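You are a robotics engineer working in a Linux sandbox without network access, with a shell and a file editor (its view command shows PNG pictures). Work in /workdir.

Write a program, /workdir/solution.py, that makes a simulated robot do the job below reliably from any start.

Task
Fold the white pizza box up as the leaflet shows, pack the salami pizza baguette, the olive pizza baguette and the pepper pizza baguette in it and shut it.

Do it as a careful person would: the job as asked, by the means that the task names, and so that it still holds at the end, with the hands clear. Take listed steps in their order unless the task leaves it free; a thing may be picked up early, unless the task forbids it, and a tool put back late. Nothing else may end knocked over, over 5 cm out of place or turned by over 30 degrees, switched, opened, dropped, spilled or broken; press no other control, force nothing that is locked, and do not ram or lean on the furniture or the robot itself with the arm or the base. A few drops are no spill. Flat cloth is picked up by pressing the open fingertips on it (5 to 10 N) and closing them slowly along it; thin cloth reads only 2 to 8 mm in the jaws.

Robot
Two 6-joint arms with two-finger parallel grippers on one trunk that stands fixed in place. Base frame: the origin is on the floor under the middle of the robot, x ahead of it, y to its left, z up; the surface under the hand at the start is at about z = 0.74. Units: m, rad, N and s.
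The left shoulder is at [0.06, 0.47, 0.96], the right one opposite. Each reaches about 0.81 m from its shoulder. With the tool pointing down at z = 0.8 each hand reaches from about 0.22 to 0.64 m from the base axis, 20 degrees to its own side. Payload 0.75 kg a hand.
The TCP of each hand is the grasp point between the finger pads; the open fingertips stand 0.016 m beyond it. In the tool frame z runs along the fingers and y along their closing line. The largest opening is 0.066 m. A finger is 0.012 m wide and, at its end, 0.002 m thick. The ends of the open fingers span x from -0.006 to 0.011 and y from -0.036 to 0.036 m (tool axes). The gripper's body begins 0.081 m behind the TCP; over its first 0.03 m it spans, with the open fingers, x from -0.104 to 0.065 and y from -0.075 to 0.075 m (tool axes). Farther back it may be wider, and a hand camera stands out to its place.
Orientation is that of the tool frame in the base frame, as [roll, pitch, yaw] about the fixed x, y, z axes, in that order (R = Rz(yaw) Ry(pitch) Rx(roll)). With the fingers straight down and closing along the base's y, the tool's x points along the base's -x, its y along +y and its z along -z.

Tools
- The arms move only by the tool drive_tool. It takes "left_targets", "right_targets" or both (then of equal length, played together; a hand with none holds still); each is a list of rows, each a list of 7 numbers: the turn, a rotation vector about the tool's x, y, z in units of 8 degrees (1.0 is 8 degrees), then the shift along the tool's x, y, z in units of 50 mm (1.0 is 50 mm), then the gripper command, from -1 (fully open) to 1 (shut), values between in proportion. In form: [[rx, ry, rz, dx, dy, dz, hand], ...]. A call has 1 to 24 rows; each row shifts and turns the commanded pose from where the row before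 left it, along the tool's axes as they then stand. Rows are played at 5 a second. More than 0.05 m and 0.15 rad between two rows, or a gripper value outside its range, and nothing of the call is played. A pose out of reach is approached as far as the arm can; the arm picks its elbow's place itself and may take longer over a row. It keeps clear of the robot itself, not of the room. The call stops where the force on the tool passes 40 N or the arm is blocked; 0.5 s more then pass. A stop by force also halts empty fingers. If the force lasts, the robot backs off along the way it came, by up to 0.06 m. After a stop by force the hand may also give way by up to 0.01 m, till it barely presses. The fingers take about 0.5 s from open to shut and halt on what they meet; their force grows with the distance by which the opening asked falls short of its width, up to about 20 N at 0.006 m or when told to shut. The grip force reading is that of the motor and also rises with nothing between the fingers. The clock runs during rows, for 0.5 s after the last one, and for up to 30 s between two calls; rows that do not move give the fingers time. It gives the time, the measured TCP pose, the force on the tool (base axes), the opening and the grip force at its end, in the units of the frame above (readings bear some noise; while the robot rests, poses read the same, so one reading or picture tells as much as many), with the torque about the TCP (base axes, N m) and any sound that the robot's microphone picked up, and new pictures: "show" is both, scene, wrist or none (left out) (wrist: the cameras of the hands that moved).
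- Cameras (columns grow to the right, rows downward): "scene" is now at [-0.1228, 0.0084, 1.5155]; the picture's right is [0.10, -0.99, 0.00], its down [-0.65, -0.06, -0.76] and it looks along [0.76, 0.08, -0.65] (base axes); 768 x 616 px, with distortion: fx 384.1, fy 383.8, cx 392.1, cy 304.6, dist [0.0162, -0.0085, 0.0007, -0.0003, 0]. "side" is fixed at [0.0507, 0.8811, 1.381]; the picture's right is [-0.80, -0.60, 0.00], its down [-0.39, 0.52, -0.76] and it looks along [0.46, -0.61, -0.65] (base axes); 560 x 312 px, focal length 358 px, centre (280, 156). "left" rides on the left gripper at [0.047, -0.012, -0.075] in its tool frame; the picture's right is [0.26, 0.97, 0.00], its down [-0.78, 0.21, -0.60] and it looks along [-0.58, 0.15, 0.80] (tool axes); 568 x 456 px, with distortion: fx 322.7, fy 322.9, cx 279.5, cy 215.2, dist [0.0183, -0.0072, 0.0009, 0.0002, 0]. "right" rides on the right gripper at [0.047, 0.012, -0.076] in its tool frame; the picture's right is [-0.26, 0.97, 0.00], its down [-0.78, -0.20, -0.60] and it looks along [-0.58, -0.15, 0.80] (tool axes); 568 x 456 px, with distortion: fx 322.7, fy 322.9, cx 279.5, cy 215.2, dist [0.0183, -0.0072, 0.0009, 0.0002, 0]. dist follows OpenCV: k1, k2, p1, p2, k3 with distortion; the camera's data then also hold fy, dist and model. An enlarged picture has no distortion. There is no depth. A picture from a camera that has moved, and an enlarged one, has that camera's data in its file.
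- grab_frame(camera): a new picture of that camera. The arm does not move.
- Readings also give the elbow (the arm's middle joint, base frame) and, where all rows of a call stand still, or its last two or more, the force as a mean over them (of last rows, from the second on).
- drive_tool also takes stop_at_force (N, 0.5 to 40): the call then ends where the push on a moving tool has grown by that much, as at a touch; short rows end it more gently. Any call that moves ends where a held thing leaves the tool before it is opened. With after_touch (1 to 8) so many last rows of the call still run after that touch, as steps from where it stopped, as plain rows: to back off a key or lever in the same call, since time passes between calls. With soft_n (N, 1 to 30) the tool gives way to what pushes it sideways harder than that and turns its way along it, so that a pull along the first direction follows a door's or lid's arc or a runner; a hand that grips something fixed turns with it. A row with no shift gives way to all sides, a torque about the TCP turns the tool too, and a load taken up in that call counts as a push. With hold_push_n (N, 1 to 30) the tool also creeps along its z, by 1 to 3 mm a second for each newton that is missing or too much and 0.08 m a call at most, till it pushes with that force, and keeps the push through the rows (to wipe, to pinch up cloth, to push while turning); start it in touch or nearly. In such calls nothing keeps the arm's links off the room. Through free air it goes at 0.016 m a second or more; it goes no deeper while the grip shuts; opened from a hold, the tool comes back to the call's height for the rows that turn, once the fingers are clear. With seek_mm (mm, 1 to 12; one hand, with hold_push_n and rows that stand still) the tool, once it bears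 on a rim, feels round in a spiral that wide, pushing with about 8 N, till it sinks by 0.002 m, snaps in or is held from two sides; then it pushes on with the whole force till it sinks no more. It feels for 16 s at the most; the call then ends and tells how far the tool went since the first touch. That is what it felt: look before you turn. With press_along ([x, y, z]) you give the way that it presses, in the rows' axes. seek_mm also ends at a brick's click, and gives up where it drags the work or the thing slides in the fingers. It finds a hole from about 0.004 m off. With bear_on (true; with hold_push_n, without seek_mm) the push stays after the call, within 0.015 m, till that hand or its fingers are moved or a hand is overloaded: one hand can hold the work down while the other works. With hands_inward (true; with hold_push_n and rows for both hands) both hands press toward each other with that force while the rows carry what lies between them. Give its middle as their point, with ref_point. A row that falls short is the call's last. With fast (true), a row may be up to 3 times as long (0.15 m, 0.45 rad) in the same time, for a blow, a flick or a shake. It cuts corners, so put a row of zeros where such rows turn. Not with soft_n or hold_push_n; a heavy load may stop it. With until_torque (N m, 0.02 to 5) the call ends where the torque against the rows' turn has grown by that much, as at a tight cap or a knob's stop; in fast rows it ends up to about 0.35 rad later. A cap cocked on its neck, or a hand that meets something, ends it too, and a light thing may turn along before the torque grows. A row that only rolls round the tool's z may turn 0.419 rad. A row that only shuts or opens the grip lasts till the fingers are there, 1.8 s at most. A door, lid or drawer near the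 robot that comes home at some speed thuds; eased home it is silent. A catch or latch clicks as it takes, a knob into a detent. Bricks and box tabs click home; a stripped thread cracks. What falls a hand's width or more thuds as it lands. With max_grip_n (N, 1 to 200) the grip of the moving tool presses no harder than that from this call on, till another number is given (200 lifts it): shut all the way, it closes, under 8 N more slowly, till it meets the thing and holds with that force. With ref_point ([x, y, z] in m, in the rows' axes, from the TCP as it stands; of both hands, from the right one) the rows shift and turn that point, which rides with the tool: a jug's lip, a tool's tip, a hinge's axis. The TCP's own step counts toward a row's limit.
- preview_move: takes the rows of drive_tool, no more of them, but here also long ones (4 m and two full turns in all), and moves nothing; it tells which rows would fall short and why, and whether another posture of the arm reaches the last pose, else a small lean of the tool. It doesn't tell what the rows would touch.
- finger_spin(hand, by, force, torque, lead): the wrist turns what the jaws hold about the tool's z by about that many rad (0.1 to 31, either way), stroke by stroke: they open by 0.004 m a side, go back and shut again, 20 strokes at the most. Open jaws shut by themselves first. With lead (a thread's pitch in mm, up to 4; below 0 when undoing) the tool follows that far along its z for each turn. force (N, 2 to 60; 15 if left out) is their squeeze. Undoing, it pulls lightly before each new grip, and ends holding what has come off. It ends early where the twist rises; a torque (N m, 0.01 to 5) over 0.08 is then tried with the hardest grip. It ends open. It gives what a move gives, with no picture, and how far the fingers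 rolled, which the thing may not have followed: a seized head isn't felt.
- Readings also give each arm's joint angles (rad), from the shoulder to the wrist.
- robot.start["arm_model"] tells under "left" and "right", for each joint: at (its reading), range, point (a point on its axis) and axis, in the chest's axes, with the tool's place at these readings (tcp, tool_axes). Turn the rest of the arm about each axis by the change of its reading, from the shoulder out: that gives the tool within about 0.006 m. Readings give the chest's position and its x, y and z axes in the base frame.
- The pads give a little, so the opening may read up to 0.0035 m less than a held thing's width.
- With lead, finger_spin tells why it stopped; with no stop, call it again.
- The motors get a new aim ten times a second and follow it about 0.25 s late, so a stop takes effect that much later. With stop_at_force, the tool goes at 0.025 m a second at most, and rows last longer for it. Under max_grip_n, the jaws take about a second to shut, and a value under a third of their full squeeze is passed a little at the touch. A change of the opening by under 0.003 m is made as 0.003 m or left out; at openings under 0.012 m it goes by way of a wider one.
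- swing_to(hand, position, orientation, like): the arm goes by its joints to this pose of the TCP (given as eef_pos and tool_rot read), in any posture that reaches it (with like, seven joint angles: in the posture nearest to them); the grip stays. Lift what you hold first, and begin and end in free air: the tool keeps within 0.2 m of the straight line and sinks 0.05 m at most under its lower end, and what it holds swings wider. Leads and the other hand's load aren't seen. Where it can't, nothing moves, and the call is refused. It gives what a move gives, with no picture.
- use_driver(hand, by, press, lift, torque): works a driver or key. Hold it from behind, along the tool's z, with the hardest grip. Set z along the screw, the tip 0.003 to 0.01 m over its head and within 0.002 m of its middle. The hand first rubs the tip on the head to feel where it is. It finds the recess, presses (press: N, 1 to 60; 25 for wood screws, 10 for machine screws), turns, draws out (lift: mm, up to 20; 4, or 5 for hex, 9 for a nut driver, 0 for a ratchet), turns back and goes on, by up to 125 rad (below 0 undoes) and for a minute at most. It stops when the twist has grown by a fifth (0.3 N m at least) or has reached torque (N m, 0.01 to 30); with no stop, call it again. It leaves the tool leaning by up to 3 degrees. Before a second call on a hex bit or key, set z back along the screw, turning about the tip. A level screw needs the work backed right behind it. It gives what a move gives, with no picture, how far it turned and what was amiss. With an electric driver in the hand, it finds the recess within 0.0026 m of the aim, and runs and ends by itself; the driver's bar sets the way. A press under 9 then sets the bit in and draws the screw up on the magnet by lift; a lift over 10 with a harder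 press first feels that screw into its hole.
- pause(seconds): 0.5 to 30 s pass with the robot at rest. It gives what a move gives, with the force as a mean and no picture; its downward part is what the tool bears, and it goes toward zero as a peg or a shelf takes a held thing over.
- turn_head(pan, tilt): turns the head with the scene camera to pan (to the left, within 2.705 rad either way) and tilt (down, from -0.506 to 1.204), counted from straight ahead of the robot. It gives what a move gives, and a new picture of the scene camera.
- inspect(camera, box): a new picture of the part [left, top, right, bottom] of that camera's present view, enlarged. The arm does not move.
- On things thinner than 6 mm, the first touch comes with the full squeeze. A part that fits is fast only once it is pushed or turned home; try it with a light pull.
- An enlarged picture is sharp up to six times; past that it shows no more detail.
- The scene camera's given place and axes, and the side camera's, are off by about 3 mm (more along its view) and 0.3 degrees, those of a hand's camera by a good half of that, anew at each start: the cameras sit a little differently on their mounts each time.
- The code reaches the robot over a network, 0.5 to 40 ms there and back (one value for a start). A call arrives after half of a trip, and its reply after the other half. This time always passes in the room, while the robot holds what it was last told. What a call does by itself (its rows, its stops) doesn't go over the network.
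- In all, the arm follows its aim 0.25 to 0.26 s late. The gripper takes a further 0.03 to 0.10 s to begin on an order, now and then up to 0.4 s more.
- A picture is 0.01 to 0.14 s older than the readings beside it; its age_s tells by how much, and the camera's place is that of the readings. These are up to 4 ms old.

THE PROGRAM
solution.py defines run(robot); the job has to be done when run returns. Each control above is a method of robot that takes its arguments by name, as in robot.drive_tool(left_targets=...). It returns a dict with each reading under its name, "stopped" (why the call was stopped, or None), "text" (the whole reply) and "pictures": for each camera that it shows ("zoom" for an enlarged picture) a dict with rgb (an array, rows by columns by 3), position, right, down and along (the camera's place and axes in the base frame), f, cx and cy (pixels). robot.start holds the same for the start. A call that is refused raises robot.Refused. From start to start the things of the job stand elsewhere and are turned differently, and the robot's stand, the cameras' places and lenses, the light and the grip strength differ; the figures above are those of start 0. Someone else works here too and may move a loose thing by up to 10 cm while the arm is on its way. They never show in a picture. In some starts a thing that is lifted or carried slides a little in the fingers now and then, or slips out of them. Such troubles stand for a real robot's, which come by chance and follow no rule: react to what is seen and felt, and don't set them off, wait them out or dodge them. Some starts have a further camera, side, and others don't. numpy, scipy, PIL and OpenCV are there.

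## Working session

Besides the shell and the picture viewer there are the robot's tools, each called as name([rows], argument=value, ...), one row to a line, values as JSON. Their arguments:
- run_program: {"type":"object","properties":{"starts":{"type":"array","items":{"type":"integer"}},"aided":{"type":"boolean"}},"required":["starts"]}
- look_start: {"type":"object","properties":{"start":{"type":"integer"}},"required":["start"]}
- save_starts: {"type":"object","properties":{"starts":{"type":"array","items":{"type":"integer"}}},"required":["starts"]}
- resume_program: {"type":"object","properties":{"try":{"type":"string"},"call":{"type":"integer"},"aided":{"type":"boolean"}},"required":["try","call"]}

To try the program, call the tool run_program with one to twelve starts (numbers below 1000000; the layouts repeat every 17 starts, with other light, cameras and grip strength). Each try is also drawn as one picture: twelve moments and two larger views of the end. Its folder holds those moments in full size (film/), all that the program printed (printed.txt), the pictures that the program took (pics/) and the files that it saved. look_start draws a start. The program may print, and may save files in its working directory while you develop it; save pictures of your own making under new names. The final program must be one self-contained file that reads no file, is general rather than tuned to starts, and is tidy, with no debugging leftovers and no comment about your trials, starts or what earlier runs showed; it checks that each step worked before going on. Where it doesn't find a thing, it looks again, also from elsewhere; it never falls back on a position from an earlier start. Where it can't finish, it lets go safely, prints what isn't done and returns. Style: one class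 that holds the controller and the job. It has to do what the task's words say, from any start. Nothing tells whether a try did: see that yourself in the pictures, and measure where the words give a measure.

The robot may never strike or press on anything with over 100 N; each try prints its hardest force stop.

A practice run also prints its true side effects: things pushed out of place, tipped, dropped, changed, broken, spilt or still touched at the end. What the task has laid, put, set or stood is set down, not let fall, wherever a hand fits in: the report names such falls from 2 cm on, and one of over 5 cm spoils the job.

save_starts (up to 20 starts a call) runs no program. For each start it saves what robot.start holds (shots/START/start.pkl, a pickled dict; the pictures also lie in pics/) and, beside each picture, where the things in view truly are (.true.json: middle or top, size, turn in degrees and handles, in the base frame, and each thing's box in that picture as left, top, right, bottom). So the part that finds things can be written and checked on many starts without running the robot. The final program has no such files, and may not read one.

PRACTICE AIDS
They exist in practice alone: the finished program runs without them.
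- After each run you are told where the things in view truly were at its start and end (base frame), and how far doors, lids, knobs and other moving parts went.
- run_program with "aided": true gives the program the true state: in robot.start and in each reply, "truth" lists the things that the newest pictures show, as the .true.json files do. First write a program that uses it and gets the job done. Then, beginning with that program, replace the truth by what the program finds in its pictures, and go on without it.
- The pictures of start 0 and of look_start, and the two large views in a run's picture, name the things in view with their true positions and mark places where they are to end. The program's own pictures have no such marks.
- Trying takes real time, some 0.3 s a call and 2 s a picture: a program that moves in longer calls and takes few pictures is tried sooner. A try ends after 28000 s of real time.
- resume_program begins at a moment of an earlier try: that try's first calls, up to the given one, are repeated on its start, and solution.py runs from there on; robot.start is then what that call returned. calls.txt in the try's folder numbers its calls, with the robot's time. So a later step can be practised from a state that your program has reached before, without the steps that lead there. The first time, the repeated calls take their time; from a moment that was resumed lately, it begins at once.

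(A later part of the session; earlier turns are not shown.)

```bash
cd /workdir; cat solution.py
```

```text
import sys; sys.path.insert(0,'/workdir')
from core import *
Q0=Rz(-90)@DOWN;Q1=Rz(90)@DOWN
QF=Ry(-22)@DOWN
H=0.0495;DRY='dry' in sys.argv[0]
class J(Core):
    def drag(s,dx):
        a=s.L;Q=Q0
        a.free((-0.02,0.1,0.009),Q,0.0,via=[((-0.02,0.1,0.05),Q,0)]);a.push(a.still(5),6);a.push(a.line([(a.aimed()[0]+s.B.T@V(dx,0,0),None,None)],step=0.006),6);a.rep('drag');a.shift(V(0,0,0.04));s.box()
    def edge(s,sg,Y,th): return V(sg*(0.1065+H*cosd(th)),Y,0.0015+H*sind(th))
    def lift(s,a,sg,Y,phi,top):
        Q=Ry(sg*phi)@Q0;w=0.060;A=V(sg*0.101,Y,0.003)
        a.free(A+V(0,0,0.03),Q,w,pt=finger(-sg,w),via=[(A+V(0,0,0.08),Q,w)],tol=0.002)
        a.go(A,Q,w,pt=finger(-sg,w),step=0.006)
        a.push(a.still(4),6)
        a.push([(*a.toread(A,Q,finger(-sg,max(w,0.052))),w) for w in (0.056,0.052,0.048,0.044,0.044,0.044)],6,max_grip_n=8);a.rep('squeezed')
        pt=finger(-sg,a.width)
        a.push(a.line([(a.aimed(pt)[0],Ry(sg*(phi-top))@Q0,None)],pt,astep=4),6);a.rep('rolled')
        a.play(a.line([(a.aimed(pt)[0]+V(0,0,0.01),Ry(sg*(phi-top+15))@Q0,0.066),(a.aimed(pt)[0]+V(0,0,0.06),Q0,0.066)],pt),max_grip_n=200);a.rep('let go');s.box()
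    def scoop(s,a,sg,Y,phi,d,th0):
        Q=Ry(sg*phi)@Q0;w=0.05;pB=finger(sg,w,d);E=s.edge(sg,Y,th0);n=V(sg*cosd(phi),0,-sind(phi))
        a.free(E+n*0.008-Q[:,2]*0.03,Q,w,pt=pB,tol=0.002)
        a.go(E+n*0.008,Q,w,pt=pB,step=0.008);a.rep('beside')
        poses=[]
        for w in list(np.arange(0.044,0.021,-0.006))+list(np.arange(0.022,0.002,-0.003))+[0,0,0]:
            th=max(th0,90-phi-np.degrees(np.arctan2(max(w-0.003,0),d)))
            poses.append((*a.toread(s.edge(sg,Y,th)+n*max(0,w-0.026)/3,Q,finger(sg,max(w,0.003),d)),w if w>0.012 else 0))
        a.play(poses);a.rep('pinched')
    def bend(s,a,sg,Y,th,d,w=None,pitch=0):
        Q=Ry(sg*(90-th))
        a.go((sg*0.1065,Y,0.004),Q@Rx(pitch)@Q0,w,pt=TIP+(Rx(pitch)@Q0).T@V(0,0,d-H),astep=4)
    def begin(s):
        s.R.free((0.3,-0.25,0.3),DOWN)
        s.head(0.45,0.9);s.box();a=s.L
        s.drag(-0.036)
        a.free((-0.08,0,0.06),Q0,0.062);a.calib()
    def near(s):
        a=s.L;sg=-1;Y=0.075;d=0.022
        s.lift(a,sg,Y,20,62)
        s.scoop(a,sg,Y,20,d,s.ang('left side'));s.box()
    def hold(s):
        b=s.R;th=s.ang('left side');s.th=th;s.tilt=52
        P,Q=s.earpose(0,th)
        b.free(P+V(0,-0.02,0.05),Q,0.04,via=[(P+V(0,-0.10,0.12),Q,0.04)]);s.log(np.degrees(b.joints))
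        b.free(P,Q,0.04);b.rep('around')
        a=s.L;a.free((0.118,0.02,0.009),DOWN,0.0,via=[((0.118,0.02,0.06),DOWN,0)]);a.push(a.still(5),12,bear_on=True);a.rep('pressed')
        b.play(b.still(1,0.025)+b.still(1,0.013)+b.still(3,0));b.rep('pinched')
    def earpose(s,rho,th):
        Q=Ry(th-90);return V(0.1065-0.213*cosd(rho),-0.125,0.0015+0.213*sind(rho))+Q@V(0,0,0.018),Q@Rx(s.tilt)@Q1
    def tip(s):
        b=s.R;arc=lambda r0,r1:[(*s.earpose(r,s.th+0.3*r),None) for r in np.linspace(r0,r1,int(abs(r1-r0)/2.5)+1)[1:]]
        b.path(arc(0,52));b.rep('up')
        b.path(arc(52,27));b.rep('down')
        s.L.shift(V(0.02,0,0.06));s.L.rep('off')
        b.path(arc(27,0));b.rep('down');s.box()
    def far(s):
        a=s.L;sg=1;Y=0.03;d=0.014
        a.free((0.13,Y,0.08),Q0,0.05)
        s.scoop(a,sg,Y,0,d,s.ang('right side'));s.zoom((0.1,0.0,0.03),100)
        s.bend(a,sg,Y,144,d);a.rep('bent');s.zoom((0,0.0,0.03),130);s.pause(20);s.bend(a,sg,Y,82,d);a.play(a.still(2,0.03));a.shift(V(0,0,0.06));a.rep('let go');s.box()
    def again(s):
        a=s.L;b=s.R;sg=-1;Y=0.03;d=0.022
        b.play(b.still(2,0.03));b.shift(V(0,-0.03,0.06));b.free((-0.05,-0.28,0.12),lean(s,'right',(0,-0.2,0),38),0.0);s.box()
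        s.pinch(a,sg,Y,d)
        s.bend(a,sg,Y,144,d);a.rep('bent');s.pause(30);s.bend(a,sg,Y,84,d);a.play(a.still(2,0.03));a.shift(V(0,0,0.06));a.rep('let go');s.box()
    def pinch(s,a,sg,Y,d,Q0=Q0):
        th=s.ang('left side' if sg<0 else 'right side');W=Ry(sg*(90-th));P=V(sg*0.1065,Y,0.0015)+W@V(0,0,H-d)
        a.free(P+W@V(0,0,0.04),W@Q0,0.03,via=[(P+V(0,0,0.07),W@Q0,0.03)]);a.free(P,W@Q0,0.03)
        a.play(a.still(1,0.02)+a.still(1,0.013)+a.still(3,0));a.rep('pinched')
    def anchor(s,X):
        b=s.R;P=V(X,-0.195,0.003);Q=lean(s,'right',P,38)
        b.free(P+V(0,0,0.007),Q,0.0,via=[(P+V(0,0,0.04),Q,0)]);b.push(b.still(5),8,bear_on=True);b.rep('anchor')
    def ear(s,sg,end,pitch):
        a=s.L;k=sg*end;r=0.046;h=0.027
        def pose(al,th,up=0):
            W=Ry(sg*(90-th))@Rz(k*al);return V(sg*0.1065,end*0.1033,0.0015)+W@V(0,end*r,h+up),W@Rx(end*pitch)@(Q0 if k>0 else Q1)
        th=s.ang('left side' if sg<0 else 'right side');al=s.ang(('left' if sg<0 else 'right')+(' front' if end<0 else ' back')+' ear')
        a.free(*pose(al,th,0.035),0.03,via=[(*pose(al,th,0.06),0.03)]);a.free(*pose(al,th),0.03)
        a.play(a.still(1,0.02)+a.still(1,0.013)+a.still(3,0));a.rep('pinched')
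        a.path([(*pose(x,85),None) for x in np.arange(5,151,5)]);a.rep('spun');s.pause(20);a.rep('held')
        a.path([(*pose(x,85),None) for x in np.arange(145,79,-5)]);a.play(a.still(2,0.024));a.shift(V(0,0,0.05));a.rep('let go');s.box()
    def poke(s,sg,end,Q):
        a=s.L;k=sg*end;r=0.04;h=0.05;th=s.ang('left side' if sg<0 else 'right side');pt=TIP-V(0,0,0.02)
        def pose(al,up=0,off=0.009):
            P=V(sg*0.1065,end*0.1033,0.0015)+Ry(sg*(90-th))@Rz(k*al)@V(sg*off,end*r,h);P[2]=h+up
            return P,upright(s,'left',P+V(0,0,-0.02),Q)
        a.free(*pose(0,0.035,0.018),0,via=[(*pose(140,0.06),0),(*pose(0,0.05,0.018),0)],pt=pt);a.free(*pose(0,0,0.018),0,pt=pt);a.rep('beside')
        a.path([(*pose(x),None) for x in np.arange(7,134,9)],pt);a.rep('swept')
        s.pause(20);a.rep('held')
        a.path([(*pose(x),None) for x in np.arange(120,59,-10)]+[(*pose(60,0.045),None),(*pose(140,0.06),None)],pt);a.rep('let go');s.box()
    def backears(s):
        s.anchor(0);s.ear(1,1,0);s.ear(-1,1,0)
    def frontears(s):
        Q=Rx(-27)@Q1;s.poke(1,-1,Q);s.poke(-1,-1,Q);s.zoom((0,0,0.03),130)
    def inner(s,be,at,off):
        d=lambda x:V(0,sind(x),cosd(x))
        return V(0,-0.1065,0.0507)+0.0069*d(min(max(be/2,be-13),90))+at*d(be)+off*d(be-90)
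    def rise(s):
        a=s.L;b=s.R;X=-0.075;r=0.088
        tool=lambda P,t=40:upright(s,'right',P,lean(s,'right',P,t))
        b.shift(V(0,0,0.03));s.box();P=V(X,-0.24,0.035);b.free(P,tool(P),0)
        s.pinch(a,-1,0.035,0.024,Rx(-20)@Q1);Pa,Qa=a.aimed()
        a.shift(V(0.009,0,0.06),step=0.01);a.rep('lifted')
        P=V(X,-0.1065-r,0.009);b.free(P,tool(P),0,via=[(P+V(0,-0.03,0.01),tool(P),0)]);b.rep('under');s.zoom((0,-0.1,0.03),130)
        Pa=V(-0.1065,0.035,0.0015)+Ry(2)@V(0,0,H-0.024);Qa=Ry(2)@Rx(-20)@Q1;a.go(Pa+V(0,0,-0.002),Qa,step=0.01);a.rep('lowered')
        if s.ang('front wall')<5 and not DRY: raise Abort('not under')
        c0=s.c.copy();d=s.B@V(0,-0.09,0)
        for ths in (range(10,50,5),range(50,91,5)):
            L,R=[],[]
            for th in ths:
                s.c=c0+d*(1-cosd(th));P=V(X,-0.1065-r*cosd(th)-0.005*sind(th),0.0015+r*sind(th))
                L.append((*a.toread(Pa+V(0,0,-0.002),Qa,TIP),0));R.append((*b.toread(P,tool(P),TIP),0))
            both(s,L,R);b.rep('raised')
        s.box();s.zoom((0,-0.1,0.03),130)
    def over(s):
        a=s.L;b=s.R;X=-0.075
        tool=lambda P,t=35:upright(s,'right',P,lean(s,'right',P,t))
        for b0 in (0,40,80):
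            b.path([(P,tool(P),0) for P in [s.inner(be,0.029,0.005)+V(X,0,0) for be in range(b0+8,b0+41,8)]]);b.rep('over')
        s.zoom((0,-0.1,0.03),130)
    def tuckpose(s,be,up=0,gap=0.004,at=0.041):
        P=s.inner(be,at,0.0025)+V(0.045,0,up);w=P[1]+0.108+gap
        return (*s.L.toread(P,upright(s,'left',P,Rx(-3)@DOWN),finger(1,w)),w)
    def straddle(s):
        a=s.L;b=s.R;pose=s.tuckpose
        a.play(a.still(2,0.03));a.shift(V(0,0.02,0.07));a.rep('left off');s.box()
        be=s.ang('wall top')+s.ang('inner wall');P=s.inner(be,0.041,0.0025)+V(0.045,0,0);Q=upright(s,'left',P,Rx(-3)@DOWN);w=0.061
        a.free(P+V(0,0,0.035),Q,w,pt=finger(1,w),via=[(P+V(0,0.1,0.07),Q,w)])
        a.play([pose(be,u,0.01) for u in (0.025,0.015,0.007,0)]+[pose(b) for b in np.linspace(be,112,6)[1:]]);a.rep('taken')
        b.shift(V(0,0,0.05));b.shift(V(-0.01,-0.08,0.01));a.rep('alone')
    def tuck(s):
        a=s.L;pose=s.tuckpose
        a.play([pose(b,-0.003) for b in range(116,137,5)]);a.rep('down')
        a.play([pose(b,-0.004,0.002) for b in range(140,161,5)]);a.rep('down')
        a.play([pose(160,-0.004,0.002)]*2);a.rep('down')
        a.play([(*pose(x,0,0)[:2],0) for x in (165,170,175,180,180,180)]);a.rep('squeezed');s.zoom((0,-0.1,0.03),100)
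        a.play([(*pose(180,u,0)[:2],0) for u in (0.002,0.004,0.006,0.008,0.008)]);a.rep('eased')
    def rock(s):
        a=s.L;X=0.045
        def pose(r,z):
            P=V(X,-0.108,z);return P,upright(s,'left',P,Rx(r)@DOWN),0
        for k in range(4):
            for r,z in ((-10,0.013),(3,0.013)):
                a.path([pose(r,z)]*3,finger(-1,a.width),astep=3);a.rep('rock %d'%r);s.log(s.now.get('sound'))
        s.zoom((0,-0.1,0.03),100)
        a.play(a.still(2,0.04));a.shift(V(0,0,0.06));a.rep('let go');s.box();s.zoom((0,-0.1,0.03),100)
    def grasp(s,rho=0,dz=0):
        W=Ry(rho);return V(0.13,0,0)+W@(V(-0.1065,-0.04,0.028)-V(0.13,0,0))+V(0,0,dz),W@Rx(47)@Q1
    def take2(s):
        a=s.L;b=s.R
        a.free((0,0.25,0.16),Rx(-30)@Q0,0)
        P,Q=s.grasp();b.free(P-Q[:,2]*0.05,Q,0.03,via=[(P-Q[:,2]*0.09+V(0,0,0.02),Q,0.03)]);b.free(P,Q,0.03)
        b.play(b.still(1,0.02)+b.still(1,0.013)+b.still(3,0));b.rep('pinched')
        b.carry(0.44,0.14,0);b.rep('carried');s.box()
    def chain(s,be,la,fl,X=0,at=0.042):
        d=lambda x:V(0,cosd(x),sind(x))
        return V(X,0.1065,0.0015)+0.0494*d(be)+0.2016*d(be+la)+at*d(be+la+fl)
    def flap(s,be,la,fl,X=0,at=0.018,w=0):
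        return s.chain(be,la,fl,X,at),Rx(be+la+fl-90)@QF,w
    def lidup(s):
        a=s.L;b=s.R;X=-0.04;Q=Rx(-45)@QF;w=0.045;d=0.022;pt=finger(1,w)
        a.free((X,0.42,0.04),Q,w,pt=pt,via=[((X,0.40,0.12),Q,w)])
        b.path([(*s.grasp(r),None) for r in (3,6,9,12,15)]);b.rep('rolled')
        a.path([((X,0.41,0.015),Q,w),((X,0.381,0.006),Q,w)],pt,step=0.008);a.rep('under')
        b.path([(*s.grasp(r),None) for r in (12,9,6,3,0)]);b.play(b.still(2,0.03));b.shift(V(0,-0.01,0.08));b.rep('off');s.box();s.floor(-0.03,-0.03,16)
        a.path([(s.chain(t*.55,t*.45,0,X),Rx(-45-t/3)@QF,w) for t in range(6,31,3)],finger(1,w,d));a.rep('up')
        a.play([(*a.toread(s.chain(16.5,13.5,0,X),Rx(-55)@QF,finger(1,max(w,0.003),d)),w) for w in (0.037,0.029,0.021,0.013,0,0,0)]);a.rep('pinched')
        a.path([s.flap(t,13.5+t/8,0,X) for t in range(20,91,5)]);a.rep('up');s.zoom((0,0.1,0.1),170)
        a.path([s.flap(90,t,0,X,0.022) for t in (27,30,33)]);a.rep('up')
        s.pause(20);a.rep('held')
        a.path([s.flap(t,t*.4,0,X) for t in range(85,49,-5)]);a.rep('back');a.play(a.still(2,0.04));a.shift(-a.aimed()[1][:,2]*0.04);a.rep('let go');s.box()
    def floor(s,X,Y,F):
        b=s.R;P=V(X,Y,0.003);Q=upright(s,'right',P,lean(s,'right',P,35))
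        b.free(P+V(0,0,0.007),Q,0.0,via=[(P+V(0,0,0.10),Q,0)]);b.push(b.still(6),F,bear_on=True);b.rep('anchor')
    def wing(s,sg):
        a=s.L;be,la=s.ang('back wall'),s.ang('lid');r=0.024
        def pose(al,up=0):
            W=Rx(be+la-90)@Rz(-sg*al);P=s.chain(be,la,0,sg*0.1015,0)+W@V(sg*(r+0.3*up),0,-0.036+up)
            return P,W@Ry(sg*(28 if sg<0 else np.clip(12+al/5,0,28)))@DOWN
        a.free(*pose(0,0.05),0.04,via=[(*pose(0,0.09),0.04)]);a.free(*pose(0),0.04)
        a.play(a.still(1,0.026)+a.still(1,0.013)+a.still(3,0));a.rep('pinched')
        for x0 in (0,50,100):
            a.path([(*pose(x),None) for x in np.arange(x0+5,x0+51,5)]);a.rep('spun')
        s.zoom((0,0.2,0.15),150);s.pause(20);s.pause(20);a.rep('held')
        a.path([(*pose(x),None) for x in np.arange(145,92,-5)]);a.play(a.still(2,0.024));a.shift(-a.aimed()[1][:,2]*0.07);a.rep('let go');s.box()
    def nearwing(s): s.var=1;s.wing(-1)
    def farwing(s): s.var=1;s.wing(1)
    def fold(s):
        a=s.L;X=0.02;be,la,fl=s.ang('back wall'),s.ang('lid'),s.ang('lid flap')
        a.free(*s.flap(be,la,fl,X,0.06,0.04),via=[s.flap(be,la,fl,X,0.09,0.04)]);a.free(*s.flap(be,la,fl,X,0.018,0.04))
        a.play(a.still(1,0.026)+a.still(1,0.013)+a.still(3,0));a.rep('pinched')
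        pose=lambda t:s.flap(be+(42-be)*min(t/50,1),la+(13-la)*min(t/50,1),t,X)
        for t0 in (0,50,100):
            a.path([pose(t) for t in range(t0+5,min(t0+51,146),5)]);a.rep('bent')
        s.pause(20);s.pause(20);a.rep('held')
        a.path([pose(t) for t in range(145,92,-3)]);a.play(a.still(2,0.03));a.shift(-a.aimed()[1][:,2]*0.05);a.rep('let go');s.box();s.zoom((0,0.2,0.1),150)
    def hold_pose(s,a,c,u,pitch,off,roll):
        """grip of a baguette lying at c along u (box frame)"""
        if u@(s.B.T@(s.c-kin.SH[a.h])+c)<0: u=-u
        return c-u*off,rotmat(-u*np.sign(u[1])*np.radians(roll))@Rz(np.degrees(np.arctan2(u[1],u[0])))@Ry(-pitch)@DOWN
    def can(s,a,P,Q):
        for dz in (0,0.08):
            p,R=a.toread(P+V(0,0,dz),Q,TIP);q=kin.ik(a.h,p,R)
            if q is None or (q<LO).any() or (q>HI).any() or np.linalg.norm(p-kin.L3*R[:,2]-kin.SH[a.h])>0.598: return False
        return True
    def way(s,a,c,u,slot,v=V(0,1,0)):
        for pitch,off,roll in ((0,0,0),(10,0,0),(18,0,3),(25,0,4),(27,0.010,5)):
            g=s.hold_pose(a,c,u,pitch,off,roll),s.hold_pose(a,slot,v,pitch,off,roll)
            if all(s.can(a,*x) for x in g): s.log('way',a.h,pitch,off);return g
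    def park(s,a):
        P=V(0.30,0.42,1.06) if a is s.L else V(0.33,-0.3,0.98)
        a.free(s.B.T@(P-s.c),s.B.T@(Q0 if a is s.L else Q1),via=[(np.maximum(a.aimed()[0],V(-9,-9,0.11))+V(0,0,0.01),None,None)],tries=0)
    def move(s,a,g):
        (P,Q),(P2,Q2)=g;up=V(0,0,0.085);dz=V(0,0,0.001 if a is s.R else -0.002)
        a.free(P+V(0,0,0.03),Q,0.066,via=[(P+V(0,0,0.12),Q,0.066)]);a.go(P+dz,step=0.008);a.rep('around')
        a.play(a.still(7,0),max_grip_n=4.5);a.rep('gripped')
        if a.width<0.04 and not DRY: raise Abort('grip')
        a.free(P2+V(0,0,0.03),Q2,via=[(P+up,Q,None),(P2+up,Q2,None)]);a.rep('above')
        a.go(P2+dz-V(0,0,0.001),step=0.006);a.rep('down');w=a.width+0.008
        a.play(a.still(4,w),max_grip_n=200);a.shift(V(0,0,0.085),step=0.015);a.rep('off')
    def bag(s,n):
        t=s.T[n+' pizza baguette'];c=s.B.T@(np.array(t['centre'])-s.c);c[2]=0.008
        return c,s.B.T@V(cosd(t['yaw']),sind(t['yaw']),0)
    def clear(s):
        s.park(s.L);s.R.shift(V(0,0,0.09));s.park(s.R);s.box()
    def pack(s):
        for n,X in (('salami',0.055),('olive',0),('pepper',-0.054)):
            slot=V(X,0.008,0.007);c,u=s.bag(n)
            g=s.way(s.R,c,u,slot)
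            if g: s.move(s.R,g);s.park(s.R)
            else:
                g=s.way(s.L,c,u,slot)
                if not g and X<-0.05: g=s.way(s.R,c,u,V(X,-0.005,0.007),V(0.05,0.999,0));s.move(s.R,g);s.park(s.R);continue
                if not g:
                    c0=V(-0.045,-0.005,0.007);s.move(s.R,s.way(s.R,c,u,c0,V(0.15,0.989,0)));s.park(s.R);c,u=(c0,V(0,1,0)) if DRY else s.bag(n);s.log(c*1000,u);g=s.way(s.L,c,u,slot)
                s.move(s.L,g);s.park(s.L)
            s.box();s.log(n,s.bag(n)[0]*1000,s.bag(n)[1]*100)
        s.zoom((0,0,0.03),150)
    def onlid(s,be,la,r,off=0.005,X=0):
        A=be+la;P=s.chain(be,la,0,X,r-0.2016)+off*V(0,sind(A),-cosd(A))
        return P,upright(s,'left',P,Rx(min(A-42,68-np.clip(A-135,0,25)*0.6)-90)@Ry(-15)@DOWN),0
    def lower(s):
        a=s.L;b=s.R;s.box();be,la=s.ang('back wall'),s.ang('lid')
        P,Q=s.grasp(0,0.004);b.free(P+V(0,0,0.04),Q,0.024,via=[(P+V(0,-0.03,0.08),Q,0.024)]);b.go(P,step=0.01)
        b.play(b.still(1,0.013)+b.still(3,0));b.rep('pinched')
        P,Q,_=s.onlid(be,la,0.09,0.02);a.free(P,Q,0,via=[((0,0.38,0.28),Rx(-50)@QF,0),((0,0.37,0.16),Q,0),(P+V(0,0.07,0),Q,0)]);a.rep('behind')
        for k0 in (0,0.5):
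            a.path([s.onlid(be+(90-be)*k,la+(25-la)*k,0.09) for k in k0+np.arange(1,7)/12]);a.rep('pushed')
        a.path([s.onlid(90,t,0.09) for t in (29,33,37)]);a.rep('pushed');s.zoom((0,0.05,0.08),130)
        b.play(b.still(2,0.024));b.path([(b.aimed()[0]+V(0,-0.04,0.045),None,None),(b.aimed()[0]+V(0,-0.11,0.07),None,None)]);b.rep('off')
        b.free((-0.02,-0.114,0.035),Rx(40)@Q1,0,via=[((-0.02,-0.135,0.08),Rx(40)@Q1,0),((-0.02,-0.13,0.04),None,0)])
    def wingsin(s):
        a=s.L;b=s.R
        for t0 in (37,47):
            a.path([s.onlid(90,t,0.09) for t in (t0+3,t0+7,t0+10)]);a.rep('pushed')
        if s.ang('lid')<46 and not DRY: s.zoom((0,0.0,0.05),110);raise Abort('jam')
        a.path([s.onlid(90,57+k,0.09+0.008*k) for k in range(1,11)]);a.rep('slid')
        b.free((-0.02,-0.125,0.07),via=[((-0.02,-0.125,0.04),None,0)]);s.box()
        a.path([s.onlid(90,t,0.17) for t in (70,73,75,76)]);a.rep('pushed');s.zoom((0,-0.05,0.05),90)
    def shut(s):
        a=s.L;b=s.R
        b.go((-0.02,-0.092,0.07),step=0.005);b.rep('flap');s.zoom((0,-0.05,0.05),90)
        a.path([s.onlid(90,t,0.17) for t in (78,80,82,84)]);a.rep('pushed')
        b.path([((-0.02,-0.125,0.07),None,0),((-0.02,-0.125,0.04),None,0)]);s.zoom((0,-0.05,0.05),90)
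        a.path([s.onlid(90,t,0.17) for t in (86,88,90,92,93)]);a.rep('pushed');s.pause(10);s.zoom((0,-0.05,0.05),90)
        for k in range(3): a.shift(V(0,0,0.015));a.rep('lifted')
        s.pause(10);a.rep('left');s.zoom((0,-0.05,0.05),90)
def run(robot): staged(J,robot,['begin','near','hold','tip','far','again','backears','frontears','rise','over','straddle','tuck','rock','take2','lidup','nearwing','farwing','fold','clear','pack','lower','wingsin','shut'])
```

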